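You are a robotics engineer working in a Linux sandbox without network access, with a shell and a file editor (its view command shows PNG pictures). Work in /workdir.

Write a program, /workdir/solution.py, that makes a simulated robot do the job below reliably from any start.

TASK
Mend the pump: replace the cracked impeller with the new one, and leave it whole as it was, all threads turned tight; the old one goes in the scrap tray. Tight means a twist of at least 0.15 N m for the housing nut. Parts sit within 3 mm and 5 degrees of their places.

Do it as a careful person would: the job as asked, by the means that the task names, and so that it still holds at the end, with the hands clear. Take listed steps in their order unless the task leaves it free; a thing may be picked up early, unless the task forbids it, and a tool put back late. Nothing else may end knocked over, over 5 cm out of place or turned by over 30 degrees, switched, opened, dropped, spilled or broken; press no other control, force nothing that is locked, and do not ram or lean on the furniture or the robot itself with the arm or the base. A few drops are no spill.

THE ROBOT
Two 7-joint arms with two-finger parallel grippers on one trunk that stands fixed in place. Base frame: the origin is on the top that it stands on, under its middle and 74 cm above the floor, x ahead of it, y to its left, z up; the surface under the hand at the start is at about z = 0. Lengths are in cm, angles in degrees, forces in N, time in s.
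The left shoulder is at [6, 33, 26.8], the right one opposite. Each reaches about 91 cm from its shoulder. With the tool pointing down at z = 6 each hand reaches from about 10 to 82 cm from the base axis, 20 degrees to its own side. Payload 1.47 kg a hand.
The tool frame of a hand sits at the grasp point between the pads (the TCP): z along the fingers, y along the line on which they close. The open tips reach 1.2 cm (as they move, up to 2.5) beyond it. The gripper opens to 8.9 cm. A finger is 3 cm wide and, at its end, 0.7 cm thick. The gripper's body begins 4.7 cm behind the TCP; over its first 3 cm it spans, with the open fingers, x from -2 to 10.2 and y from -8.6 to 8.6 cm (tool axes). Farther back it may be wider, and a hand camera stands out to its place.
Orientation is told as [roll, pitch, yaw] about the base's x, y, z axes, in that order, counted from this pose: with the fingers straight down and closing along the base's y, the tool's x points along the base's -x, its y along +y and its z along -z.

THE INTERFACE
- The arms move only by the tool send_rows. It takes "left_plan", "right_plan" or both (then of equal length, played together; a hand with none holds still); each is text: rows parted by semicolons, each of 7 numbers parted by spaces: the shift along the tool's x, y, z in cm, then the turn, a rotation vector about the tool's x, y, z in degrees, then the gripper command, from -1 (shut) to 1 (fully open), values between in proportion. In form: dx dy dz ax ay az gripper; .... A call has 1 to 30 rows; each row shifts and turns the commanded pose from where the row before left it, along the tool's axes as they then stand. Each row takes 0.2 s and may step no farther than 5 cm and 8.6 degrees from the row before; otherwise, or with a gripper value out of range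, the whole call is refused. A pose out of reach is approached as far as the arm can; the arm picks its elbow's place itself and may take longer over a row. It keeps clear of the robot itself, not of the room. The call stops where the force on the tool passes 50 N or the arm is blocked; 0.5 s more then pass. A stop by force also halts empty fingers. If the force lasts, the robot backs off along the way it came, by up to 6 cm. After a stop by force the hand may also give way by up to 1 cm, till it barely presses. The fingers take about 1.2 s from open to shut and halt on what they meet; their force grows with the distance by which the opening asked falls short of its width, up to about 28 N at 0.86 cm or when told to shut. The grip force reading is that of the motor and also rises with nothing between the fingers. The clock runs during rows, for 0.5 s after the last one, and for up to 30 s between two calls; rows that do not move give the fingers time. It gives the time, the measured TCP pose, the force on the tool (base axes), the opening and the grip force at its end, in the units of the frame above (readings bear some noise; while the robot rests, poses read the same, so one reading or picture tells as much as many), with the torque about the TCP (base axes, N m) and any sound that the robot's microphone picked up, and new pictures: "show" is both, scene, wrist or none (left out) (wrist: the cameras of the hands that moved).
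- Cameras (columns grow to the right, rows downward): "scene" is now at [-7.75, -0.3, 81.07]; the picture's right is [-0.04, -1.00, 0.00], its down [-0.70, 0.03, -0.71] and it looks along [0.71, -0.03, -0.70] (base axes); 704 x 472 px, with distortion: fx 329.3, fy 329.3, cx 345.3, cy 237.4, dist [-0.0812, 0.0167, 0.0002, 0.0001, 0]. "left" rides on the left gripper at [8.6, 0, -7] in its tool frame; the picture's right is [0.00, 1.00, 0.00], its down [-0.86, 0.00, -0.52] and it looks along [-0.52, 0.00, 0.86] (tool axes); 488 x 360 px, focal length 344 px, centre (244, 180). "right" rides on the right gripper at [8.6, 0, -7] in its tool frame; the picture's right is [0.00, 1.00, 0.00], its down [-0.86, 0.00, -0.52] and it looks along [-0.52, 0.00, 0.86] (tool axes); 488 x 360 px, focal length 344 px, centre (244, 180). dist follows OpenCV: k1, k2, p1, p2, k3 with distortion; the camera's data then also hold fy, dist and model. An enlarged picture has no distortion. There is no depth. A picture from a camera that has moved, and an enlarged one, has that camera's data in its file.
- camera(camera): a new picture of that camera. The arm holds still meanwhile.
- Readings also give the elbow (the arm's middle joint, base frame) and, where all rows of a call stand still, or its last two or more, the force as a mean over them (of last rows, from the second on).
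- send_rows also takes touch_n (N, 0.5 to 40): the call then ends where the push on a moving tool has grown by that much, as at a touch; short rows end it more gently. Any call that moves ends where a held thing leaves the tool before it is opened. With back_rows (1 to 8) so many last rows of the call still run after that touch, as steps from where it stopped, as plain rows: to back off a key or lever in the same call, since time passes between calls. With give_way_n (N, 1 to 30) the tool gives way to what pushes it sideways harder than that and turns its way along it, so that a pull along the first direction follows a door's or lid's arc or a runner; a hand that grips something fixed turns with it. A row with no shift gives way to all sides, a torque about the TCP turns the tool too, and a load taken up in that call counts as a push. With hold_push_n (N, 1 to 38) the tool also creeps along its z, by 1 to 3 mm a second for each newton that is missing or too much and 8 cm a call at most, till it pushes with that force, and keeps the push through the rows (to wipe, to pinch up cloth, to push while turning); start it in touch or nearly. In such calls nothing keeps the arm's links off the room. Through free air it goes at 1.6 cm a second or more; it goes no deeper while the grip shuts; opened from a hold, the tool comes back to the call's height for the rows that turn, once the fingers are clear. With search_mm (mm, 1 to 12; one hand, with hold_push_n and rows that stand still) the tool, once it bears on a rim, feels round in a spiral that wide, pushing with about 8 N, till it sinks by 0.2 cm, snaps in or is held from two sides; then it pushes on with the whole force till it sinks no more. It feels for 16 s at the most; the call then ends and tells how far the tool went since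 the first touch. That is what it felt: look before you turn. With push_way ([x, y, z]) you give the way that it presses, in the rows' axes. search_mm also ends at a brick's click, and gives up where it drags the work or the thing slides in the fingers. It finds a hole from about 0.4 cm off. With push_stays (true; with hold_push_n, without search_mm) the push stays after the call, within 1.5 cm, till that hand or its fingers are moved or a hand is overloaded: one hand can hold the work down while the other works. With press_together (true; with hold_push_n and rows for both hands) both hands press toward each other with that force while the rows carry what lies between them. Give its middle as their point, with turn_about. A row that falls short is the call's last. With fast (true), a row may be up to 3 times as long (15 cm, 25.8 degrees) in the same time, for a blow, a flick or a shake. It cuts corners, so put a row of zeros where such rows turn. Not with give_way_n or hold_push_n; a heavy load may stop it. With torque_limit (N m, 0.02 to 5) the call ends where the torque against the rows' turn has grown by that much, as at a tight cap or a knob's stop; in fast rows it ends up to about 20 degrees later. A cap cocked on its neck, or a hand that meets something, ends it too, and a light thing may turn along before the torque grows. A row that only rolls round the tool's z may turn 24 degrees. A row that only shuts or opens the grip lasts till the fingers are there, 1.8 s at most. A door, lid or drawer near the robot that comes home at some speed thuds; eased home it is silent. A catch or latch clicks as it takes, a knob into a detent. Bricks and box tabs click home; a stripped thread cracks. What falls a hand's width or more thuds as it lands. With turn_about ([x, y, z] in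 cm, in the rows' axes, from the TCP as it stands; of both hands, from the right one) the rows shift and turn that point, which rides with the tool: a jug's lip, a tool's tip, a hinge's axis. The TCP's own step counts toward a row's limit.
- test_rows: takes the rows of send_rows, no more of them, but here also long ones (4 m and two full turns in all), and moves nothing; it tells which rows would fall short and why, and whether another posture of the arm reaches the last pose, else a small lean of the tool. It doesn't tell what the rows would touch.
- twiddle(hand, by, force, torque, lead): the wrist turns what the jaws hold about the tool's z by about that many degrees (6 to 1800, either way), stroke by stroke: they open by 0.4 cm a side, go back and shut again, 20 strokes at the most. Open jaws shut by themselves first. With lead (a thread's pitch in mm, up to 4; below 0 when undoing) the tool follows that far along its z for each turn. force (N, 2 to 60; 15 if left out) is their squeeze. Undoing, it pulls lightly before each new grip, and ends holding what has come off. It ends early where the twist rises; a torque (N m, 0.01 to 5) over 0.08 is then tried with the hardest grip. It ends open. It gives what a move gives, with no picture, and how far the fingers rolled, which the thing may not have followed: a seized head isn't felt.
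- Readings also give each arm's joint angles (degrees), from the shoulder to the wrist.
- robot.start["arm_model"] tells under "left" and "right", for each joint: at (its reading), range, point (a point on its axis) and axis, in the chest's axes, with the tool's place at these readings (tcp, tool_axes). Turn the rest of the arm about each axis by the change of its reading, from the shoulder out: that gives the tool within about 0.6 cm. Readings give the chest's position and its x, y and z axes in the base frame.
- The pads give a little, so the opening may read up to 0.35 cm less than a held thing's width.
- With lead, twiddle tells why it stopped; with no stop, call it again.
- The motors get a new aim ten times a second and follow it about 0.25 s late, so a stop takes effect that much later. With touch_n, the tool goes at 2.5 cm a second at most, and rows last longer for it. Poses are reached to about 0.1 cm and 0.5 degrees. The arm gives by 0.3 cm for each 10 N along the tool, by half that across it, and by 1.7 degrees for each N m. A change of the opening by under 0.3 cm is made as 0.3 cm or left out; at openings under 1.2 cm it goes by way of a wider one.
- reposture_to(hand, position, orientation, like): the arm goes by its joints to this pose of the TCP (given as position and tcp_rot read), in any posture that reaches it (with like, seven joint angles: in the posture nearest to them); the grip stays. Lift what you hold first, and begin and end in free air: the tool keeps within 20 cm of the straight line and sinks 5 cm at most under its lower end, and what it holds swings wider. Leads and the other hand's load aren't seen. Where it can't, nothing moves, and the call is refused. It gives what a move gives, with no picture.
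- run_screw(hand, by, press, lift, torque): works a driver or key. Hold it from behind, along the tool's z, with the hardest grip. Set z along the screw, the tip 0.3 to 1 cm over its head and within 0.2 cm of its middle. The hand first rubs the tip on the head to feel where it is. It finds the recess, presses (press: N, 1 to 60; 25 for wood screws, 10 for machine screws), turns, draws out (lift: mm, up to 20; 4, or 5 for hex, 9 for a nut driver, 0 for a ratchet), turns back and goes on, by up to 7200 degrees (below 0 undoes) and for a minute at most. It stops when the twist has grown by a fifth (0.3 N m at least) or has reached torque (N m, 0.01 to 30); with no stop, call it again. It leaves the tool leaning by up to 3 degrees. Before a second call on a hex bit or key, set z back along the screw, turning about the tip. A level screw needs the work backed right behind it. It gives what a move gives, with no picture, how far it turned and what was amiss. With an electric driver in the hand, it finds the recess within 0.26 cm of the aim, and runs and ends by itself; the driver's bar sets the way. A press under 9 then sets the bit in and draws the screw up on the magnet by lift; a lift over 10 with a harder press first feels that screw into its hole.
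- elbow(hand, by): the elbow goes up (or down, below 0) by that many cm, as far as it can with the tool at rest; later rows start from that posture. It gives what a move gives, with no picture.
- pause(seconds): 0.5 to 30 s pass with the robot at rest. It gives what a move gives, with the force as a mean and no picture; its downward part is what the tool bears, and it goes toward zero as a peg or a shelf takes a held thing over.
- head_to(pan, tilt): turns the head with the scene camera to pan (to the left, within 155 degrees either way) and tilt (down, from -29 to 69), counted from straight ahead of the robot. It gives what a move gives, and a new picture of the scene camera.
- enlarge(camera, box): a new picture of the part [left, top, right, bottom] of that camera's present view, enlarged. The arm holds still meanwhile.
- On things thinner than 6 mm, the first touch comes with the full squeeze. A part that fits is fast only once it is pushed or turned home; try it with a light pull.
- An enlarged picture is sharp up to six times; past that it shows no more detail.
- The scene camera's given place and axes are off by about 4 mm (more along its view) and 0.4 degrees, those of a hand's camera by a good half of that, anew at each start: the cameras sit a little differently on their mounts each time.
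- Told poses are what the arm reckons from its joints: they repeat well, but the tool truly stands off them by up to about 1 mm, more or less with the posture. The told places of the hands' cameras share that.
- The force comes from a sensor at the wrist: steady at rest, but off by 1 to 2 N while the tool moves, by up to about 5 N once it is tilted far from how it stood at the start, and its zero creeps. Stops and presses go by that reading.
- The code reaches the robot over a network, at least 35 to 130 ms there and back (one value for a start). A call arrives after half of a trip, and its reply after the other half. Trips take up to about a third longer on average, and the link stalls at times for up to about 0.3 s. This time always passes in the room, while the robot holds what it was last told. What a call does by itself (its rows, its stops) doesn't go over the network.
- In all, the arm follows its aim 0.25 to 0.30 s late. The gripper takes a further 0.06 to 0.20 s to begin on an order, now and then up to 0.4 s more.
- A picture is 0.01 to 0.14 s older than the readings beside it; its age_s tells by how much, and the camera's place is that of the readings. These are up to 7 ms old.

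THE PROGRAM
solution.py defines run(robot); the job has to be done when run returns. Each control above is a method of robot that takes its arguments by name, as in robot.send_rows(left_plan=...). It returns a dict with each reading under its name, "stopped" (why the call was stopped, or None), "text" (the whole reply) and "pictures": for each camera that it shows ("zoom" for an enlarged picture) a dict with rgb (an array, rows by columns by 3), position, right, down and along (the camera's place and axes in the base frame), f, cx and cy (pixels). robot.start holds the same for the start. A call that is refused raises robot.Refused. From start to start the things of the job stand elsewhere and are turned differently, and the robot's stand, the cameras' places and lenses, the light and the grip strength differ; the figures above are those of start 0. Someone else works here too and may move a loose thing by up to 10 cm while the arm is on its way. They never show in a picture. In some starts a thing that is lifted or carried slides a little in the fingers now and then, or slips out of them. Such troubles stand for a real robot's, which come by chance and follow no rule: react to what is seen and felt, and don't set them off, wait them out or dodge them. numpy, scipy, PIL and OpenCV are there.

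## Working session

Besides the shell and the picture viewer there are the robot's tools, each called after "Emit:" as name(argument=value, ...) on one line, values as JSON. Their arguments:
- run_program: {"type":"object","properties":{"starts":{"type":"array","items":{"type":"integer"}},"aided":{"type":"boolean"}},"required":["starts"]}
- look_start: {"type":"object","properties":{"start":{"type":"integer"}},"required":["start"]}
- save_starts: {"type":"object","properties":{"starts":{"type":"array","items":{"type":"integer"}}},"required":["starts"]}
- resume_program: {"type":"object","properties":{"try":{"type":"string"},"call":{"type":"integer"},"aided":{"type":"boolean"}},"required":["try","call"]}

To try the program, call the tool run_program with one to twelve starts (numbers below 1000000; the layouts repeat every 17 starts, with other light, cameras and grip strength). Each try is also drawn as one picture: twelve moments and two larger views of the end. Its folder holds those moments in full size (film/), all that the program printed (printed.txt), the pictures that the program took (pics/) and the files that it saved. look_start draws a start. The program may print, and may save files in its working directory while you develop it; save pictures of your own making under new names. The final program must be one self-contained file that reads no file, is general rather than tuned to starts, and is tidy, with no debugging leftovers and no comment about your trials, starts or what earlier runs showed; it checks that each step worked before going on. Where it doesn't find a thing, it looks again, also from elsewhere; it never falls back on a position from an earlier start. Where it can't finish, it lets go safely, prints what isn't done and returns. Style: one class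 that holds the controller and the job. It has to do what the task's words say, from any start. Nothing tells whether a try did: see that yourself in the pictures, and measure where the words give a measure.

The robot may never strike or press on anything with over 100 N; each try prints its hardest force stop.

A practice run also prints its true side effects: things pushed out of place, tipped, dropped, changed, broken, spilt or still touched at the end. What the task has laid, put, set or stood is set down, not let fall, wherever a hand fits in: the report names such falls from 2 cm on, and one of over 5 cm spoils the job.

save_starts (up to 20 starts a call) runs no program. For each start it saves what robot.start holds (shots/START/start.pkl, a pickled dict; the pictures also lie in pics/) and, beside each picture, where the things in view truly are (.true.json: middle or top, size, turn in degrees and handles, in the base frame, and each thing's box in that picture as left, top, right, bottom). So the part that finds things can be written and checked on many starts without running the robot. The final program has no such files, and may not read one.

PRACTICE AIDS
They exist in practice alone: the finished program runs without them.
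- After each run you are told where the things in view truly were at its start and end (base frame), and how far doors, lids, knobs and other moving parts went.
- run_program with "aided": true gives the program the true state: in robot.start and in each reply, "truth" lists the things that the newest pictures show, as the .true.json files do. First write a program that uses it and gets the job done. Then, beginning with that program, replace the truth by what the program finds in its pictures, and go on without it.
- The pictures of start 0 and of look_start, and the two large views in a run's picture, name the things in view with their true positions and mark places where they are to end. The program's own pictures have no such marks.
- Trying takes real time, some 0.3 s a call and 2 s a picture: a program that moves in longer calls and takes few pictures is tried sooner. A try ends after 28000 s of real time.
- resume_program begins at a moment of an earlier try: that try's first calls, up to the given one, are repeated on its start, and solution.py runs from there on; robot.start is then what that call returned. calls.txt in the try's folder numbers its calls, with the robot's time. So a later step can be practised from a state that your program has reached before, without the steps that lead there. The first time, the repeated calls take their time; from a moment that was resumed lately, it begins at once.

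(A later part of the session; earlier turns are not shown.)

```bash
cd /workdir && ls && wc -l src/*.py && awk 'length>120 {print FILENAME": "FNR}' src/*.py; ls runs | tail -8; cat dev/build.py
```

```text
dev
pics
runs
shots
solution.py
src
start0
  270 src/geo.py
  984 src/job.py
  102 src/shapes.py
  231 src/vision.py
 1587 total
051_start320
051_start321
051_start322
051_start323
052_start323
053_start323
054_start323
055_start323
import sys, base64, zlib, argparse
p = argparse.ArgumentParser(); p.add_argument('--final', action='store_true'); p.add_argument('--ck'); p.add_argument('--first', type=int, default=0); p.add_argument('--last', type=int, default=99); p.add_argument('--extra'); p.add_argument('--watch', default='')
a = p.parse_args()
s = ''.join(open(f'/workdir/src/{f}.py').read() for f in ('geo', 'shapes', 'vision', 'job'))
if not a.final:
    s += '\nRESUME = %r\nFIRST, LAST = %d, %d\nWATCH = %r\n' % (base64.b64encode(zlib.compress(open(a.ck, 'rb').read())).decode() if a.ck else None, a.first, a.last, a.watch.split())
    s += open('/workdir/dev/shim.py').read()
    if a.extra: s += open(a.extra).read()
compile(s, 'solution.py', 'exec')
open('/workdir/solution.py', 'w').write(s)
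```

```bash
cd /workdir && sed -n 1,520p src/job.py
```

```text
# ---------------------------------------------------------------- the controller and the job

class PumpMender:
    """A step that has to be taken again raises LookupError; one that can't be done, RuntimeError."""

    def __init__(self, robot):
        self.robot, self.state = robot, dict(robot.start)
        self.aim, self.opening, self.lens, self.mount = {}, {}, {}, {}
        for hand, side in SIDE.items():
            place, roll = np.array(self.state[hand + '_position']), self.state[hand + '_joint angles'][6]
            self.aim[hand] = self.measured(hand, middle_yaw(hand, place) + side * roll)
            self.opening[hand] = self.state[hand + '_width']
            self.lens[hand] = view_of(robot.start['pictures'][hand]), self.aim[hand]
        self.hand = None            # the hand in the work area; the other is parked
        self.worker = None          # the hand that works on the pump
        self.held = None            # the name of what the hand holds
        self.grasp = None           # its pose in the hand's frame
        self.lying = {}             # where the loose things were last seen
        self.fitted = {'old impeller', 'housing', *NUTS}
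        self.stud = dict(zip(NUTS, STUDS))
        self.idle_twist = 0.        # the torque that the open hand reads
        self.snags = []             # poses that a hand did not get to
        self.failures = 0           # of the present step
        self.grid = ground(MAP_MIDDLE, BOARD_TOP, MAP_HALF, CELL)
        self.board_room = self.free_room = self.scene = None

    # ---- moving

    def call(self, control, **arguments):
        reply = getattr(self.robot, control)(**arguments)
        self.state.update(reply)
        return reply

    def measured(self, hand, yaw_near=None):
        rotation = Rotation.from_euler('xyz', self.state[hand + '_tcp_rot'], degrees=True).as_matrix()
        return pose_of(np.array(self.state[hand + '_position'], float), rotation,
                       self.aim[hand][3] if yaw_near is None else yaw_near)

    def reading(self, name):
        return np.array(self.state[self.hand + '_' + name])

    @property
    def pose(self):
        return self.aim[self.hand]

    @property
    def veer(self):
        """A turn of the preferred yaw, so that each attempt comes from another side."""
        return (0, -55, 55, -110, 110, -165, 165)[self.failures % 7]

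    @property
    def held_pose(self):
        return compose(self.measured(self.hand), self.grasp)

    def send(self, poses, **options):
        """Leads the hand through the poses; tells whether it got to the last."""
        hand = self.hand
        for first in range(0, len(poses), 30):
            part = [self.pose, *poses[first:first + 30]]
            reply = self.call('send_rows', **{hand + '_plan': rows_text(part, self.opening[hand])}, **options)
            short = bool(reply['stopped']) or 'out of reach' in reply['text']
            self.aim[hand] = self.measured(hand, part[len(part) // 2][3]) if short else part[-1]
            if self.held and self.reading('width') < .6 * kind(self.held)['width']:
                at, pump = self.held_pose, self.lying['pump']
                z = pump[2] + NUT_SEAT if apart(at, pump) < 5.5 else self.ground_at(at)
                self.lose(self.held, pose_at(at, z, at[3]), 'slipped out of the fingers')
            if short:
                return False
        return True

    def lose(self, name, pose, how):
        """Notes that the part is no longer where it was taken to be."""
        self.held, self.lying[name] = None, pose
        self.fitted.discard(name)
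        raise LookupError('the %s %s' % (name, how))

    def move(self, goal, step=3., **options):
        return self.send(line(self.pose, goal, step), **options)

    def push(self, rise):
        """A small step up or down that gives way to what pushes the hand sideways; gives the upward force."""
        self.move(self.pose + [*(.015 * self.reading('wrist_force')[:2]), rise, 0, 0, 0], .15)
        return self.reading('wrist_force')[2]

    def roll_to(self, yaw, degrees=23.9, **options):
        return self.send(line(self.pose, pose_at(self.pose, self.pose[2], yaw, self.pose[4:]), 1, degrees), **options)

    def grip(self, width):
        self.opening[self.hand] = width
        self.send([self.pose])
        return float(self.reading('width'))

    def reaches(self, poses):
        plan = {self.hand + '_plan': rows_text(thinned([self.pose, *poses], 31), self.opening[self.hand])}
        return 'short' not in self.robot.test_rows(**plan)['text']

    def way_to(self, goal):
        """Poses that lead to the goal: straight, by a place with room to turn, or after rolling the camera
        out of the way. None if there are none."""
        hand, here, step = self.hand, self.pose, 3. if self.held else 4.5
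        before, after = (carried_to(hand, pose, OPEN_PLACE, TRAVEL + 5) for pose in (here, goal))
        ways = [route(hand, here, goal, step),
                route(hand, here, before, step) + line(before, after, step) + route(hand, after, goal, step)]
        if here[2] > 15:
            unrolled = pose_at(here, here[2], middle_yaw(hand, here), here[4:])
            ways.append(line(here, unrolled, step) + route(hand, unrolled, goal, step))
        return next(filter(self.reaches, ways), None)

    def anchor(self):
        """Takes the free hand to be where it reads, so that the next move makes up for the difference."""
        self.aim[self.hand] = self.pose + .7 * (self.measured(self.hand) - self.pose)

    def try_go(self, goal):
        """Takes the hand to the goal, feeling its way down; tells whether it got there."""
        poses = self.way_to(goal) or []
        high = max((k + 1 for k, pose in enumerate(poses) if pose[2] > TRAVEL - .1), default=0)
        if poses and self.send(poses[:high]) and self.send(poses[high:], touch_n=12):
            self.anchor()
            return True
        self.snags.append(goal)
        return False

    def go(self, goal):
        if not self.try_go(goal):
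            raise LookupError('the %s hand did not get through' % self.hand)
        if self.contorted(self.hand):
            raise LookupError('the %s wrist has flipped over' % self.hand)

    def contorted(self, hand):
        """Whether the wrist bends the wrong way round, as it may after the hand has leaned far."""
        return tilt(self.aim[hand]) < 35 and self.state[hand + '_joint angles'][5] < 0

    def park(self):
        if self.hand:
            self.go(parking(self.hand, self.pose))

    def tuck(self, hand):
        """Parks the arm by its joints, in the posture that leaves the most room; a flipped wrist, by stages."""
        start = np.array(self.state[hand + '_joint angles'])
        for angles in np.linspace(start, TUCKED, 2 if start[5] > 30 else 13)[1:]:
            place, frame = tool_frame(self.robot.start['arm_model'][hand], angles)
            place += self.state['chest position']
            if place[2] > TRAVEL:
                with suppress(self.robot.Refused):
                    self.call('reposture_to', hand=hand, position=place.tolist(), like=angles.tolist(),
                              orientation=Rotation.from_matrix(frame).as_euler('xyz', degrees=True).tolist())
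                    self.aim[hand] = self.measured(hand, middle_yaw(hand, place))

    def get_free(self):
        """Gives the arm a new posture if this one is contorted or a dead end, and before every third attempt."""
        if not self.hand or self.held in self.fitted:
            return
        home = parking(self.hand, self.pose)
        if self.failures % 3 == 0 or self.contorted(self.hand) or not self.way_to(home):
            if not self.try_go(home):
                self.move(raised(lofted(self.hand, self.pose), 6), touch_n=12)
            if self.pose[2] > TRAVEL - 3:
                self.tuck(self.hand)

    def use(self, hand):
        if hand != self.hand:
            self.park()
            self.hand = hand
            # The right shoulder bulges to one side, toward a pump that stands near it.
            if hand == 'left' and apart(self.lying['pump'], shoulder('right')) < 36 \
                    and self.state['right_joint angles'][0] < -10:
                self.tuck('right')
        if hand not in self.mount:
            self.calibrate()

    # ---- choosing places

    def on_map(self, layer, points):
        cells = np.round((np.asarray(points)[..., :2] - self.grid[0, 0, :2]) / CELL).astype(int)
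        return layer[tuple(np.moveaxis(np.clip(cells, 0, len(layer) - 1), -1, 0))]

    def ground_at(self, points):
        return np.where(self.on_map(self.board_room, points) > 0, BOARD_TOP, 0.)

    def room_at(self, points, but):
        """How far the points are from all known things but one; over the pump, its finer shape counts."""
        over = points[:, 2].min() > PLATE_TOP
        return np.min([np.full(len(points), 50.)]
                      + [gaps(self.shape_of(name) if over else kind(name)['bulk'], pose, points)
                         for name, pose in self.lying.items() if name != but], 0)

    def cost(self, goal, name, shut=False):
        """How badly the hand fits there when it is shut, or opened for the named thing."""
        opening = 0 if shut else kind(name, self.lying.get(name))['opening']
        points = np.vstack([hand_points(opening) @ axes(goal).T + goal[:3],
                            wrist(self.hand, goal) + 7 * np.vstack([np.eye(3), -np.eye(3)])])
        margin = np.interp(points[:, 2], [0, 4, 11, 14, 27, 28], [2, 5, 5, 2, 2, 0])
        tight = 3 * np.maximum(1.2 - self.room_at(points, name), 0) ** 2 \
            + np.maximum(margin - self.on_map(self.free_room, points), 0) / 4 \
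            + np.maximum(self.ground_at(points) + .1 - points[:, 2], 0) * 10
        blocked = self.room_at(finger_track(opening) @ axes(goal).T + goal[:3], name) < 0
        snags = sum(np.linalg.norm((goal - snag) / [8, 8, 8, 30, 12, 12]) < 1 for snag in self.snags)
        return tight.sum() + min(5 * blocked.sum(), 15) + strain(self.hand, goal) + tilt(goal) / 10 + 4 * snags

    def choose(self, goals, name, yaw=None, extra=0., shut=False):
        """The best of the goals that the hand can reach, or None. It prefers that yaw, else the present one."""
        goals = [wound(self.hand, goal) for goal in goals]
        yaw = (self.pose[3] if yaw is None else yaw) + self.veer
        costs = np.array([self.cost(goal, name, shut) + abs(goal[3] - yaw) / 300 for goal in goals])
        ranked = [goals[k] for k in np.argsort(costs + extra) if costs[k] < 25 + 2 * self.failures]
        return next((goal for goal in ranked[:10] + ranked[10:100:6] if self.way_to(goal)), None)

    def hands_for(self, place):
        """The hands that might reach the place, the fitter first."""
        if self.held:
            return [self.hand]
        costs = {hand: place_strain(hand, place) + 3 * (hand != self.worker) for hand in SIDE}
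        return [hand for hand in sorted(SIDE, key=costs.get) if costs[hand] < min(costs.values()) + 40]

    def free_spots(self, name):
        """A few places where the part can stand: on the board or, second best, on the table beside it."""
        radius, cells = kind(name)['radius'], self.grid[::4, ::4].reshape(-1, 3)
        inset = self.on_map(self.board_room, cells)
        cells = np.c_[cells[:, :2], self.ground_at(cells)][
            (abs(inset) > min(radius, 3.5) + 1.5) & (inset > -10) & (cells[:, 0] > 14 + radius)
            & (self.on_map(self.free_room, cells) > radius + 1)]
        room = self.room_at(cells + [0, 0, .3], name) - radius
        if 'tray' in self.lying:
            room[gaps(TRAY, self.lying['tray'], cells + UP) < 0] = 0
        costs = [np.maximum(5 - gap, 0) ** 2 / 2 + apart(cell, self.lying['pump']) / 5 + 5 * (cell[2] == 0)
                 + sum(place_strain(hand, cell) for hand in (self.hand, self.worker))
                 for cell, gap in zip(cells, room)]
        spots = []
        for k in np.argsort(costs):
            if room[k] > 1 and all(apart(cells[k], spot) > 5 for spot in spots):
                spots.append(cells[k])
        return spots[:6]

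    # ---- looking

    def hand_view(self, picture):
        return view_of(picture, self.mount.get(self.hand, np.zeros(6)),
                       [(fingers(self.reading('width')), self.measured(self.hand))])

    def look(self, middle, radius):
        """An enlarged view from the hand's camera of what lies within the radius of a point."""
        pose, (lens, taken_at) = self.measured(self.hand), self.lens[self.hand]
        point = axes(taken_at) @ ((middle - pose[:3]) @ axes(pose)) + taken_at[:3]
        return self.hand_view(self.enlarge(self.hand, lens, point, radius))

    def look_at(self, name, guess, radius):
        """A view of where the thing may be, which knows what stands in the way."""
        part = kind(name)
        view = self.look(middle_of(name, guess), part['radius'] + radius)
        if self.held and name != self.held:
            view['covers'].append((kind(self.held)['shape'], self.held_pose))
        if name == 'pump':
            view['covers'] += [(kind(other)['bulk'], self.seat_pose(other))
                               for other in self.fitted if 'impeller' in other]
        elif name != 'tray' and 'tray' in self.lying:
            view['covers'].append((TRAY_BULK[1:], self.lying['tray']))
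        return view

    def enlarge(self, camera, view, point, radius):
        size = np.array(view['rgb'].shape[1::-1]) / 2
        half = size * np.clip(view['f'] * radius / np.linalg.norm(point - view['eye']) / size[1], 1 / 6, 1)
        middle = np.clip(project(view, point), half, 2 * size - half)
        box = [int(round(edge)) for edge in (*(middle - half), *(middle + half))]
        return self.call('enlarge', camera=camera, box=box)['pictures']['zoom']

    def shape_of(self, name):
        if name != 'pump':
            return kind(name)['shape']
        parts = [part for part in sorted(self.fitted) if 'impeller' not in part]
        return BARE_PUMP + [prism for part in parts for prism in shifted(kind(part)['shape'], *self.seat(part))]

    def seat(self, name):
        return (self.stud[name], NUT_SEAT) if name in NUTS else (np.zeros(2), PLATE_TOP)

    def seat_pose(self, name):
        return compose(self.lying['pump'], pose_at(*self.seat(name)))

    def match(self, view, name, guesses, radius, swing=360, free=FLAT, likely=lambda pose: True):
        """The pose of the named thing near one of the guesses, and the share of its edges that confirm it."""
        shape, part = self.shape_of(name), kind(name)
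        step, extent = 20 / min(part['radius'], 5), radius + part['radius']
        count = min(swing, part['period'] / 2) // step
        found = []
        for guess in guesses:
            poses = [guess + [0, 0, 0, yaw, 0, 0] for yaw in np.arange(-count, count + 1) * step]
            cell = .06 if extent < 5 else .1 if extent < 12 else .16
            found += [item for item in best_matches(view, shape, poses, radius, cell)[:3] if likely(item[1])]
        best = guesses[0], 0.
        for _, pose in sorted(found, key=lambda item: -item[0])[:30]:
            pose, quality, _ = fit([view], shape, pose, free)
            if quality > best[1] and likely(pose):
                best = pose, quality
            if best[1] > SURE:
                break
        return best

    def survey(self):
        """Maps the board and the free table round it from the head's camera."""
        self.park()
        for head in (None, (0, 60), (0, 42), (35, 55), (-35, 55)):
            reply = self.call('head_to', pan=head[0], tilt=head[1]) if head else self.call('camera', camera='scene')
            self.scene = view_of(reply['pictures']['scene'])
            hue, saturation, value = seen = colours(self.scene, self.grid)
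            green = patches(morphed(coloured('board', *seen), cv2.MORPH_OPEN, 3))
            if green and green[0].sum() * CELL ** 2 > 700:
                break
        else:
            raise RuntimeError("the kit's board is not in sight")
        board = morphed(hull(green[0]), cv2.MORPH_DILATE, 3)
        rim = morphed(board, cv2.MORPH_DILATE, 17) & ~board & (value > 0)
        table = (np.abs(hue - np.median(hue[rim])) < 9) & (saturation > .65 * np.median(saturation[rim]))
        free = morphed(table | morphed(board, cv2.MORPH_DILATE, 5), cv2.MORPH_CLOSE, 3)
        for patch in patches(~free):
            free |= patch & (patch.sum() * CELL ** 2 < 100)
        free = next(patch for patch in patches(free) if patch[board].any())
        self.board_room = room_within(board) - room_within(~board)
        self.free_room = room_within(free | (self.grid[..., 0] < 14))

    def sightings(self, view, name):
        """Places where the view shows the thing's colour in about its size, the likeliest first."""
        fine = ground(MAP_MIDDLE, BOARD_TOP + 1, MAP_HALF, CELL / 2)
        seen = colours(view, fine)
        mask = coloured(name, *seen) & ~coloured('board', *seen)
        mask &= (self.on_map(self.board_room, fine) > (0 if name == 'pump' else -25)) \
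            & (self.on_map(self.free_room, fine) > 0) & (fine[..., 0] > 2)
        mask = morphed(morphed(mask, cv2.MORPH_CLOSE, 3), cv2.MORPH_OPEN, 7 if name == 'pump' else 3)
        area, found = np.pi * kind(name)['radius'] ** 2, []
        for patch in patches(mask):
            share = patch.sum() * (CELL / 2) ** 2 / area
            if .04 < share < 4:
                found.append((abs(np.log(share)), fine[patch].mean(0)))
        return [place for _, place in sorted(found, key=lambda item: item[0])]

    def spot_from_head(self, name):
        """Finds the pump or the tray in the head's camera; tells whether it did."""
        for place in self.sightings(self.scene, name)[:3]:
            view = view_of(self.enlarge('scene', self.scene, place, 15))
            pose, quality = self.match(view, name, [pose_at(place, BOARD_TOP)], 7)
            if quality > .35:
                self.lying[name] = pose
                return True
        return False

    def find_pump(self):
        self.survey()
        if not self.spot_from_head('pump'):
            self.call('head_to', pan=self.veer / 5, tilt=55)
            raise LookupError('the pump is not in sight')

    def calibrate(self):
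        """Finds how the hand's camera truly sits, from views of the pump all round."""
        views, poses = [], []
        self.opening[self.hand] = 8.9
        turns = np.linspace(-135, 135, 6) + middle_yaw(self.hand, self.lying['pump'])
        for k, yaw in enumerate(turns if self.pose[3] < turns.mean() else turns[::-1]):
            pump = self.lying['pump']
            if self.try_go(pose_at(pump[:2] + 2.5 * heading(yaw + 90 * (k % 3 - 1)), TRAVEL + 3 * (k % 2), yaw)):
                view = self.look_at('pump', pump, 0)
                pose, quality = self.match(view, 'pump', [pump], 3, 12)
                if quality > .4:
                    views, poses, self.lying['pump'] = views + [view], poses + [pose], pose
        if len(views) > 2:
            pose, quality, mount = fit(views, self.shape_of('pump'), np.mean(poses, 0), FLAT,
                                       (.5, .3, .15, .08, .05), calibrate=True)
            if quality > .6:
                self.lying['pump'], self.mount[self.hand] = pose, mount
                return
        self.find_pump()
        raise LookupError('the views of the pump do not agree')

    def see_pump(self, yaw):
        """Measures the pump from above, looking past what the hand holds."""
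        for radius, height in ((2, 22), (12, 27), (2, 22)):
            pump = self.lying['pump']
            self.go(pose_at(pump[:2] + 3 * heading(yaw), height, yaw))
            pose, quality = self.match(self.look_at('pump', pump, radius - 2), 'pump', [pump], radius, 4 * radius)
            if .35 < quality <= .6 and apart(pose, pump) < .3:
                return
            if quality > .6:
                self.lying['pump'] = pose
                if radius == 2:
                    return
        self.find_pump()
        raise LookupError('the pump is not where it was seen')

    def see_held(self):
        """Measures how the part sits in the fingers."""
        name, hand, guess = self.held, self.measured(self.hand), self.held_pose
        view = self.look_at(name, guess, 1.2)
        pose, quality = self.match(view, name, [raised(guess, by) for by in (0, -.5, .5)], .8, 10, ALL,
                                   partial(between_fingers, name, hand))
        if np.linalg.norm(pose[4:] - hand[4:]) < 2.5:
            pose = fit([view], kind(name)['shape'], np.r_[pose[:4], hand[4:]], LEVEL)[0]
        if quality > .6:
            self.grasp = compose(inverse(hand), pose)

    def see_fitted(self, name):
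        """How high over its seat the part is seen; None if it is not on or just over it."""
        seat = self.seat_pose(name)
        view = self.look_at(name, seat, 1.5)
        pose, quality = self.match(view, name, [raised(seat, by) for by in (0, .6, 1.2, 1.9)], .6, free=ALL)
        if quality > .6 and apart(pose, seat) < .6 and tilt(pose) < 10:
            ray = backed(pose, kind(name)['height'])[:3] - view['eye']
            return float(pose[2] - seat[2] + ray[2] * (ray[:2] @ (seat - pose)[:2]) / (ray[:2] @ ray[:2] + 10))
        return None

    def restings(self, name, guess, eye):
        """The poses in which the part can lie, on the ground or on the kit, where the eye sees the guess."""
        part, ray, pump = kind(name), middle_of(name, guess) - eye, self.lying['pump']
        grounds = set(self.ground_at(guess[:2] + 3 * heading(np.arange(0, 360, 90))))
        levels = [(z, pump, np.inf) for z in grounds] + [(pump[2] + 2, pump, 12)] \
            + [(pump[2] + z, pump, 5 + part['radius']) for z in (PLATE_TOP, 8.3, NUT_SEAT)] \
            + [(self.lying[other][2] + .4, self.lying[other], 9) for other in {'tray'} & set(self.lying)]
        for (level, centre, extent), angle in product(levels, part['tilts']):
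            for way in np.linspace(0, 360, 1 + int(16 * np.sin(np.radians(angle))), endpoint=False):
                pose = pose_at((0, 0), 0, way + 90, angle * heading(way))
                z = level + middle_of(name, pose)[2] - lowest(part['shape'], pose)
                middle = eye + ray * (z - eye[2]) / ray[2]
                if apart(middle, centre) < extent:
                    yield pose + [*(middle - middle_of(name, pose)), 0, 0, 0]

    def could_be(self, name, view, pose):
        """Whether the view shows the thing's colour at that pose, clear of the pump and the other parts."""
        part, middle = kind(name), middle_of(name, pose)
        for other in {*NUTS, 'old impeller'} - {name} if name in NUTS else ():
            at = self.seat_pose(other) if other in self.fitted & {*NUTS} else self.lying.get(other)
            if at is not None and apart(*project(view, [middle, middle_of(other, at)])) \
                    < (kind(other)['radius'] + .1) * view['f'] / np.linalg.norm(middle - view['eye']):
                return False
        patch = ground(middle, middle[2], .6 * part['radius'], .12 * part['radius'])
        shown = coloured(name, *colours(view, patch), mirroring=True).ravel() & ~hidden(view, patch.reshape(-1, 3))
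        return shown.mean() > .25 and gaps(PUMP_CORE, self.lying['pump'], middle[None])[0] > part['height'] / 2 - .8

    def match_lying(self, name, guess, radius):
        """The pose of a loose thing near the guess, and the share of its edges that confirm it."""
        view = self.look_at(name, guess, radius + .5)
        free = FLAT if name in (*NUTS, 'tray') else ALL     # a nut's knurls would confirm almost any lean
        stands = name == 'housing' and radius < 4 and tilt(guess) < 2 and guess[2] < BOARD_TOP + .3

        def likely(pose):
            return radius <= 1 and np.linalg.norm((pose - guess)[:3]) < .4 or self.could_be(name, view, pose)

        best = self.match(view, name, [guess], radius, 360, FLAT if stands else free, likely)
        if name == 'tray' or radius > 6 or best[1] > (SURE if name in NUTS else .82):
            return best
        other = self.match(view, name, list(self.restings(name, guess, view['eye'])), radius, 360, free, likely)
        return other if other[1] > best[1] + .02 else best

    def see_lying(self, name, guess, radius):
        """Measures a loose thing near the guess; tells whether it is there."""
        pose, quality = self.match_lying(name, guess, radius)
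        strayed = name in self.lying and np.linalg.norm((pose - self.lying[name])[:3]) > .5
        if quality < min(kind(name)['proof'], 1 if strayed else SEEN):
            return False
        self.lying[name] = pose
        return True

    def inspect(self, name, guess, radius, avoid=None):
        """Takes a hand's camera over the guess to look for the thing within the radius; if need be, from
        a second side, away from the yaw of the first."""
        yaws = range(0, 360, 30) if avoid is None else avoid + np.arange(120, 241, 30)
        for hand in self.hands_for(guess):
            self.use(hand)
            goals = [leaned(hand, pose_at(guess, z, yaw), by, guess[:3])
                     for z, yaw, by in product((guess[2] + 12 + radius, PARKED), yaws, (-15, 0, 15, 30))]
            goal = self.choose(goals, name, extra=[goal[2] / 6 for goal in goals])
            if goal is not None:
                if not self.held:
                    self.opening[hand] = 8.9
                self.go(goal)
                return self.see_lying(name, guess, radius) \
                    or avoid is None and self.inspect(name, guess, radius, goal[3])
        return False

    def guesses(self, view, name):
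        """Upright poses on the ground where the view may show the thing."""
        poses = [pose_at(place, self.ground_at(place)) for place in self.sightings(view, name)]
        return [pose for pose in poses if self.could_be(name, view, pose)][:5]

    def look_round(self, name, last):
        """Looks for the thing to all sides from over the pump, first toward where it was."""
        pump, radius = self.lying['pump'], 2 + kind(name)['radius'] / 2
        for yaw in bearing(last[:2] - pump[:2]) + self.veer + np.array([0, 60, -60, 120, -120, 180]):
            self.use(self.hand if self.held else self.worker)
            if self.try_go(wound(self.hand, pose_at(pump, 28, yaw))):
                view = self.hand_view(self.call('camera', camera=self.hand)['pictures'][self.hand])
                found = [self.match_lying(name, guess, radius) for guess in self.guesses(view, name)]
                found.sort(key=lambda item: -item[1])
                if any(quality > .7 and self.inspect(name, pose, 2) for pose, quality in found):
                    return True
        return False

    def find(self, name):
        """Finds a loose thing: about where it was, else from over the pump, else from the head."""
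        last = self.lying.get(name, self.lying['pump'])
        if name in self.lying and name != 'tray' and apart(last, self.seat_pose(name)) < 4:
            self.use(self.worker)
            self.see_pump(self.work_yaw(name, range(0, 360, 30)))
            if self.see_fitted(name) is not None:
                del self.lying[name]
                self.fitted.add(name)
                raise LookupError('the %s is on its seat' % name)
        radii = () if name not in self.lying else (3,) if name in NUTS else (3, 11)
        if any(self.inspect(name, last, radius) for radius in radii) or self.look_round(name, last):
            return
        self.survey()
        if not any(self.inspect(name, guess, 3) for guess in self.guesses(self.scene, name)):
            raise LookupError('the %s is not in sight' % name)

    # ---- taking and putting

    def close_on(self, name, goal, pose):
        """Lowers the open hand round the part, which has that pose, and grips it."""
        part, play = kind(name, pose), .4 if tilt(pose) < ASKEW else .8
        if not (self.move(backed(goal, .3), 1.5, touch_n=6) and self.move(goal, .3, touch_n=6)):
            self.move(backed(self.pose, .15))
        if np.linalg.norm((self.pose - goal)[:3]) > .65 or abs(self.grip(0) - part['width']) > play:
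            self.grip(part['opening'])
            self.move(backed(goal, 5))
            self.snags.append(goal)
```

```bash
cd /workdir && sed -n 520,984p src/job.py
```

```text
            self.snags.append(goal)
            self.lose(name, pose, 'was missed by the fingers')
        self.held, self.grasp = name, compose(inverse(self.measured(self.hand)), pose)
        self.grasp[1] = 0
        if 'impeller' in name and tilt(self.grasp) > 90:        # it is the same either way up
            self.grasp = flipped(self.grasp, part['height'])

    def holds(self, name, pose, rough=False):
        """Poses of the hand round the lying part, each with what speaks against it. Rough ones, from any
        side or by the fingers' edge, will do to get a nut out of a corner."""
        hand, part, holds = self.hand, kind(name, pose), []
        waist, floor = backed(pose, part['waist']), lowest(part['shape'], pose) + .1
        level = pose_at(waist, waist[2])

        def aslant(frame, yaw, by):
            """A hold at that yaw in the frame, leaned about the line on which the fingers close."""
            hold = compose(frame, pose_at((0, 0), 0, yaw, by * heading(yaw + 90)))
            return backed(hold, finger_reach(part['width']) - part['bite'])

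        if tilt(pose) < TOPPLED:
            for yaw in range(0, 360, 45 if 'impeller' in name else 20):
                hold = pose_at((0, 0), part['grip'], yaw)
                at_seat = strain(hand, wound(hand, compose(self.seat_pose(name), hold))) \
                    if name == 'housing' and hand == self.worker else 0
                for by in range(-30, 31, 10):
                    way = leaned(hand, compose(pose, hold), by, waist)
                    uneven = part['width'] * abs(axes(way)[:, 1] @ axes(pose)[:, 2])
                    holds.append((way, at_seat + abs(by) / 10 + 10 * max(uneven - 1, 0)))
            if tilt(pose) > ASKEW:
                holds += [(aslant(waist, yaw, by), 1) for yaw in range(0, 360, 15) for by in (-40, -20, 20, 40)]
        else:
            # Leaned far enough toward one side, the hand can give the part a quarter turn as it sets it down.
            axis, idle = axes(pose)[:, 2], 10 + abs(self.veer) / 20
            if tilt(pose) > OVERTURNED:
                frame, sides = flipped(waist, 0), range(0, 360, part['period'] or 30)
            else:
                frame, sides = level, bearing(axis) + np.array([0, 180] if 'impeller' in name else [0])
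            for side in sides:
                holds += [(aslant(frame, side, 60), 0), (aslant(frame, side + 180, -30), 0)]
                holds += [(aslant(frame, side + back, by), idle)
                          for back, by in ((0, 0), (0, -30), (180, 0), (180, 30))]
            if tilt(pose) <= OVERTURNED:
                holds += [(swung(hold, by * axis, waist), against + 2) for hold, against in holds for by in (-20, 20)]
        if rough:
            holds += [(aslant(level, yaw, by), 14 + abs(by) / 20)
                      for yaw in range(0, 360, 15) for by in (-20, 0, 25, 50)]
            holds += [(compose(hold, pose_at((x, 0), 0)), against + 3 + abs(x))
                      for hold, against in holds for x in (-.8, -.35, .35, .8)]
        return [(wound(hand, raised(hold, max(0, floor - lowest(fingers(part['width']), hold)))), against)
                for hold, against in holds]

    def hold_cost(self, name, pose):
        """What speaks against the best hold on a part that lies so."""
        return min(self.cost(hold, name) + against for hold, against in self.holds(name, pose))

    def draw_out(self, name):
        """Draws a flat impeller that lies too near another thing into the open, under the shut finger tips."""
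        pose, top = self.lying[name], backed(self.lying[name], kind(name)['height'])
        ways = np.c_[heading(np.arange(0, 360, 15)), np.zeros(24)]
        around = middle_of(name, pose) + np.vstack([radius * ways for radius in (1, 2, 3, 3.5, 4)])
        shift = min([0 * UP, *2.8 * ways], key=lambda shift: (self.room_at(around + shift, name) < .4).sum())
        if not shift.any() or self.hold_cost(name, pose) < 5:
            return
        goal = self.choose([leaned(self.hand, pose_at(top, top[2] + finger_reach(0), yaw), by, top)
                            for yaw in range(0, 360, 30) for by in (0, 10, 20)], name, shut=True)
        if goal is not None:
            self.opening[self.hand] = 0
            self.go(raised(goal, 3))
            if not self.move(raised(goal, -.5), .12, touch_n=3):
                self.move(self.pose + pose_at(shift, 0), .25, hold_push_n=5)
                self.aim[self.hand], self.lying[name] = self.measured(self.hand), pose + pose_at(shift, 0)
            self.move(raised(self.pose, 4))
            self.find(name)

    def pick_up(self, name):
        if self.held == name:
            return
        self.find(name)
        by_tray = 'tray' in self.lying and apart(self.lying[name], self.lying['tray']) < 12
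        if self.failures and by_tray:
            self.find('tray')
        if self.failures and 'impeller' in name and tilt(self.lying[name]) < ASKEW:
            self.draw_out(name)
        pose = self.lying[name]
        for hand in self.hands_for(pose):
            self.use(hand)
            holds, against = zip(*self.holds(name, pose, name in NUTS))
            goal = self.choose(holds, name, extra=against)
            if goal is not None:
                break
        else:
            raise LookupError('no hand finds a way to the %s' % name)
        self.opening[hand] = kind(name, pose)['opening']
        self.go(backed(goal, 5.5))
        shift = self.see_lying(name, pose, 1) and middle_of(name, self.lying[name]) - middle_of(name, pose)
        if shift is False or np.linalg.norm(shift) > 1.2 or axes(pose)[:, 2] @ axes(self.lying[name])[:, 2] < .95:
            self.snags.append(goal)
            raise LookupError('the %s is not where it was seen' % name)
        goal[:3] += shift
        self.go(backed(goal, 4))
        idle, pose = self.reading('wrist_force')[2], self.lying[name]
        self.close_on(name, goal, pose)
        del self.lying[name]
        self.move(raised(self.pose, 3), 1)
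        if by_tray and idle - self.reading('wrist_force')[2] > kind(name)['weight'] + 1:
            self.move(goal, .3, touch_n=6)
            self.let_go(kind(name, pose)['opening'])
            self.snags.append(goal)
            self.lose(name, pose, 'came up with the tray')

    def let_go(self, opening):
        self.held = None
        self.grip(opening)
        self.move(backed(self.pose, 4.5), 1.5)

    def set_down(self, places):
        """Sets the held part on the best of the places that the hand can reach, as upright as it can."""
        name, part = self.held, kind(self.held)
        self.see_held()
        goals, against, tips = [], [], fingers(self.reading('width'))[::3]
        for (rank, place), yaw in product(enumerate(places), range(0, 360, 30)):
            hold = compose(pose_at(place, place[2], yaw), inverse(self.grasp))
            ways = [leaned(self.hand, hold, by, place) for by in ((0, 10, 20, 30) if 'impeller' in name else (0,))]
            if abs(axes(self.grasp)[1, 2]) > .35:      # gripped endwise, it can't be stood up
                ways.append(pose_at(place, place[2], yaw))
            elif tilt(self.grasp) > TOPPLED:
                swings = (-90, -30, 30, 90) if 'impeller' in name else (-90, 90, 180)
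                ways += [swung(hold, by * axes(hold)[:, 1], place) for by in swings]
            for goal in ways:
                goal = raised(goal, place[2] - lowest(part['shape'], compose(goal, self.grasp)))
                rest, gap = compose(goal, self.grasp), max(0, place[2] + .1 - lowest(tips, goal))
                again = 0 if tilt(rest) < TOPPLED else 30 if tilt(rest) > OVERTURNED else 5 + self.hold_cost(name, rest)
                goals.append(raised(goal, gap))
                against.append(tilt(rest) / 10 + again + 8 * gap + rank / 2)
        goal = self.choose(goals, name, extra=against)
        if goal is None:
            raise LookupError('the %s hand finds no place for the %s' % (self.hand, name))
        self.go(raised(goal, 5.5))
        if self.move(raised(goal, 1), .5, touch_n=2.5) and not self.move(raised(goal, -1.5), .1, touch_n=2):
            self.lying[name] = compose(goal, self.grasp)
            self.let_go(self.reading('width') + 1.45)
        else:
            self.move(raised(goal, 5.5))
            self.free_room[np.linalg.norm(self.grid[..., :2] - goal[:2], axis=2) < 5] = 0
            raise LookupError('the place for the %s is not as it was seen' % name)

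    def set_aside(self):
        self.set_down(self.free_spots(self.held))

    def fetch(self, name):
        """Gets the part squarely into the working hand, if need be by setting it down and taking it anew."""
        for limit in (6, 6, 15, 15, 15):
            self.pick_up(name)
            self.see_held()
            if self.hand == self.worker and tilt(self.grasp) < limit:
                return
            self.set_aside()
        raise LookupError('the %s does not come squarely into the hand' % name)

    # ---- working on the pump

    def work_yaw(self, name, turns, extra=0.):
        """The hand's best yaw at the part's seat, of these turns from the pump's."""
        seat = self.seat_pose(name)
        goal = self.choose([pose_at(seat, seat[2] + kind(name)['grip'], seat[3] + by) for by in turns],
                           'pump', middle_yaw(self.hand, seat), extra)
        if goal is None:
            raise LookupError('the %s hand finds no way to the pump' % self.hand)
        return goal[3]

    def grip_yaw(self, name):
        """The hand's yaw for a fitted part: by the impeller, the fingers have to pass between the studs."""
        if 'impeller' in name:
            return self.work_yaw(name, range(0, 360, 60), np.array([0, 4, 4] * 2))
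        return self.work_yaw(name, range(0, 360, 20))

    def grip_fitted(self, name):
        """Grips a part where it sits on the pump."""
        self.use(self.worker)
        self.opening[self.hand] = kind(name)['width'] + 1.5
        yaw = self.grip_yaw(name)
        self.see_pump(yaw)
        seat = self.seat_pose(name)
        goal = pose_at(seat, seat[2] + kind(name)['grip'], yaw)
        self.go(raised(goal, 5))
        seen = self.see_fitted(name)
        if seen is None and not self.failures:
            raise LookupError('the %s is not seen on the pump' % name)
        gap = 0 if seen is None or seen < .2 else seen
        self.go(raised(goal, gap + 3))
        self.close_on(name, raised(goal, gap), raised(seat, gap))

    def foot_height(self):
        """How high the held part's foot is over its seat."""
        return self.held_pose[2] - self.seat_pose(self.held)[2]

    def roll_range(self):
        """The least and the greatest yaw that the hand can roll to from here."""
        pose, middle = self.pose, middle_yaw(self.hand, self.pose)
        return [next((yaw for yaw in np.linspace(middle + way * ROLL, pose[3], 10)
                      if self.reaches(line(pose, pose_at(pose, pose[2], yaw + 6 * way), 1, 12))), pose[3])
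                for way in (-1, 1)]

    def regrip(self, yaw, height):
        """Rolls the opened fingers to the yaw and grips anew the nut, which is that high over its seat."""
        name, self.held = self.held, None
        seat, grip = self.seat_pose(name), kind(name)['grip']
        self.grip(3.2)
        self.anchor()
        self.move(pose_at(seat, seat[2] + height + grip, self.pose[3]))
        self.roll_to(yaw)
        self.idle_twist = self.reading('wrist_torque')[2]
        self.held, self.grasp = name, pose_at((0, 0), -grip)
        self.grip(0)

    def twist(self):
        return float(self.reading('wrist_torque')[2] - self.idle_twist)

    def unscrew(self, name):
        """Turns the held nut until a light pull lifts it off its stud."""
        (low, high), height = self.roll_range(), self.foot_height()
        for _ in range(40):
            self.regrip(low, height)
            self.roll_to(high)
            start, height = self.pose, height + PITCH * (self.pose[3] - low) / 360
            if height > .5:
                if self.move(raised(start, 1.2), .15, touch_n=6):
                    return
                self.move(start)
            if height > 1.3:
                break
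        self.let_go(3.4)
        raise LookupError('the %s does not come off' % name)

    def pull_off(self, name):
        """Draws the held part straight up until it is free."""
        start = self.pose
        for _ in range(20):
            force = self.push(.3)
            if self.foot_height() > 2.6 or force < -44:
                break
        if force < -8:
            self.move(start, .2, touch_n=40)
            self.let_go(kind(name)['opening'])
            raise LookupError('the %s does not come off' % name)

    def take_off(self, name):
        """Gets the part off the pump and into the hand."""
        if name in self.fitted:
            if not self.held:
                self.grip_fitted(name)
            if name in NUTS:
                self.unscrew(name)
            else:
                self.pull_off(name)
            self.fitted.remove(name)
        self.pick_up(name)

    def put_on(self, name, entry, sunk):
        """Lines the part up over its seat at the entry height and feeds it on until it is below the other."""
        self.fetch(name)
        if name == 'housing':
            yaw = self.work_yaw(name, np.array([0, 120, 240]) - self.grasp[3], np.array([0, 6, 6]))
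        else:
            yaw = self.grip_yaw(name)
        self.see_pump(yaw)
        for height in (entry + 2.5, entry + .8, entry):
            self.see_held()
            target = raised(self.seat_pose(name), height)
            target[3] = nearest(target[3], yaw + self.grasp[3], {'housing': 120, 'new impeller': 15}.get(name, 1))
            over = compose(target, inverse(self.grasp))
            self.go(over)
        if not self.move(raised(self.pose, -entry - .5), .1, touch_n=2 if name in NUTS else 4):
            if self.foot_height() > sunk:
                self.send([self.pose] * 10, hold_push_n=5, search_mm=3)
                self.aim[self.hand] = self.measured(self.hand)
            if self.foot_height() < sunk:
                self.fitted.add(name)
                return
        self.move(raised(over, 3), .5)
        if self.failures:
            self.set_aside()
        raise LookupError('the %s does not find its seat' % name)

    def check_seated(self, name):
        """Makes sure that the part sits home; if it doesn't, it is taken off for another attempt."""
        for _ in range(2):
            self.opening[self.hand] = 8.9
            self.see_pump(self.work_yaw(name, range(0, 360, 30)))
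            seat = self.seat_pose(name)
            self.go(pose_at(seat, seat[2] + kind(name)['grip'] + 4.5, self.pose[3]))
            seen = self.see_fitted(name)
            if seen is not None and seen < .25:
                return
            self.failures += 1
        self.take_off(name)
        raise LookupError('the %s did not sit home' % name)

    def press_home(self, name):
        """Presses the part down with the shut finger tips."""
        seat = self.seat_pose(name)
        over = pose_at(seat, seat[2] + kind(name)['height'] + finger_reach(0) + 2.5, self.pose[3])
        self.go(over)
        self.grip(0)
        if not self.move(raised(over, -3), .15, touch_n=4):
            for _ in range(25):
                if self.push(-.25) > 36:
                    break
        self.move(over, .5)

    def start_thread(self):
        """Turns the nut that has just been put on, about its own axis and before it is let go."""
        (low, high), axis = self.roll_range(), self.held_pose
        for yaw in (min(high, max(self.pose[3], low + 150)), low):
            by = yaw - self.pose[3]
            self.send([swung(self.pose, part * UP, axis) for part in np.linspace(0, by, int(abs(by) / 8) + 2)[1:]],
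                      torque_limit=TIGHT)

    def run_down(self, name, least, enough):
        """Turns the held nut down until it takes enough twist, or the least that will do."""
        (low, high), height = self.roll_range(), max(0, self.foot_height())
        for _ in range(25):
            self.regrip(high, height)
            self.move(raised(self.pose, -.05))
            free = self.roll_to(low, 16, torque_limit=SNUG) and self.twist() < SNUG
            height = max(0, height - PITCH * (high - self.pose[3]) / 360)
            if not free and self.feel_twist(low, high, height, enough) > least:
                return
        self.let_go(3.4)
        raise LookupError('the %s does not get tight' % name)

    def feel_twist(self, low, high, height, enough):
        """Turns the nut on in small steps until the twist is enough; gives the greatest twist."""
        self.regrip(high, height)
        most = 0
        for yaw in np.arange(high - 6, max(low, high - 110), -6):
            self.roll_to(yaw)
            most = max(most, self.twist())
            if most > enough:
                break
        return most

    def ease(self, by):
        """Turns the held nut back."""
        low, high = self.roll_range()
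        strokes = int(np.ceil(by / max(high - low, 30)))
        for _ in range(strokes):
            self.regrip(low, 0)
            self.roll_to(low + by / strokes)

    # ---- the job

    def get_ready(self):
        for self.hand in SIDE:
            self.park()
        self.find_pump()
        self.spot_from_head('tray')
        for place in self.sightings(self.scene, 'new impeller')[:1]:
            self.lying['new impeller'] = pose_at(place, self.ground_at(place))
        self.worker = min(SIDE, key=lambda hand: max(
            abs(apart(self.lying[name], shoulder(hand)) - 48) for name in ('pump', 'tray') if name in self.lying))
        self.use(self.worker)

    def remove(self, name):
        self.take_off(name)
        self.set_aside()

    def in_tray(self, name):
        """Looks whether the part lies in the tray."""
        self.find('tray')
        if not self.see_lying(name, self.lying[name], 2):
            self.find(name)
        tray, part = self.lying['tray'], self.lying[name]
        return gaps(TRAY, tray, pose_at(middle_of(name, part), tray[2] + 1.4)[None, :3])[0] < -1.3 \
            and lowest(IMPELLER, part) < tray[2] + 1.4

    def scrap(self, name):
        """Lays the part in the tray. One that has fallen into it stays there if the fingers can't get at it."""
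        if self.failures > 3 and name in self.lying and self.in_tray(name):
            return
        self.take_off(name)
        self.fetch(name)
        self.find('tray')
        self.set_down([self.lying['tray'][:3] + .4 * UP])
        if not self.in_tray(name):
            raise LookupError('the %s is not in the tray' % name)

    def fit_impeller(self, name):
        if name not in self.fitted:
            self.put_on(name, 2.5, 2.25)
            for _ in range(20):
                if self.push(-.25) > 36 or self.foot_height() < .15:
                    break
            self.move(self.measured(self.hand), .3)
            self.let_go(6.4)
        self.press_home(name)
        self.check_seated(name)

    def fit_housing(self, name):
        if name not in self.fitted:
            self.put_on(name, 2.8, .3)
            self.let_go(4.4)
        self.check_seated(name)

    def screw_on(self, name, slack=0):
        """Screws the nut tight, or leaves it slack by that angle: a nut that is tight too early tips the housing."""
        if name not in self.fitted:
            self.put_on(name, 1.7, .75)
            self.start_thread()
        elif not self.held:
            self.grip_fitted(name)
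        if slack:
            self.run_down(name, SNUG, SNUG)
            self.ease(slack)
        else:
            self.run_down(name, TIGHT, ENOUGH)
        self.let_go(3.4)
        self.check_seated(name)

    def steps(self):
        return [('find the kit', self.get_ready)] \
            + [('take off the ' + name, self.remove, name) for name in (*NUTS, 'housing')] \
            + [('put the old impeller in the scrap tray', self.scrap, 'old impeller'),
               ('fit the new impeller', self.fit_impeller, 'new impeller'),
               ('put the housing back', self.fit_housing, 'housing')] \
            + [('run the %s down' % name, self.screw_on, name, slack) for name, slack in zip(NUTS, (220, 70))] \
            + [('screw the %s tight' % name, self.screw_on, name) for name in NUTS[::-1]] \
            + [('take the hands clear', self.park)]

    def attempt(self, task, step, *arguments):
        """Takes the step, again if it goes wrong; tells whether it got done."""
        for self.failures in range(ATTEMPTS):
            try:
                if self.failures:
                    self.get_free()
                step(*arguments)
                return True
            except (LookupError, self.robot.Refused) as trouble:
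                print('To %s: %s.' % (task, trouble))
            except RuntimeError as trouble:
                print('To %s: %s.' % (task, trouble))
                break
        return False

    def withdraw(self):
        """Lets go of what the hand holds where it is safe, and takes the hand clear."""
        if self.held in self.fitted:
            self.let_go(kind(self.held)['opening'])
        elif self.held:
            self.set_aside()
        self.park()

    def mend(self):
        steps = self.steps()
        while steps and self.attempt(*steps[0]):
            steps.pop(0)
        if steps:
            self.attempt('let go and withdraw', self.withdraw)
            print('Not done: %s.' % '; '.join(step[0] for step in steps))
        else:
            print('The pump is mended.')


def run(robot):
    PumpMender(robot).mend()
```

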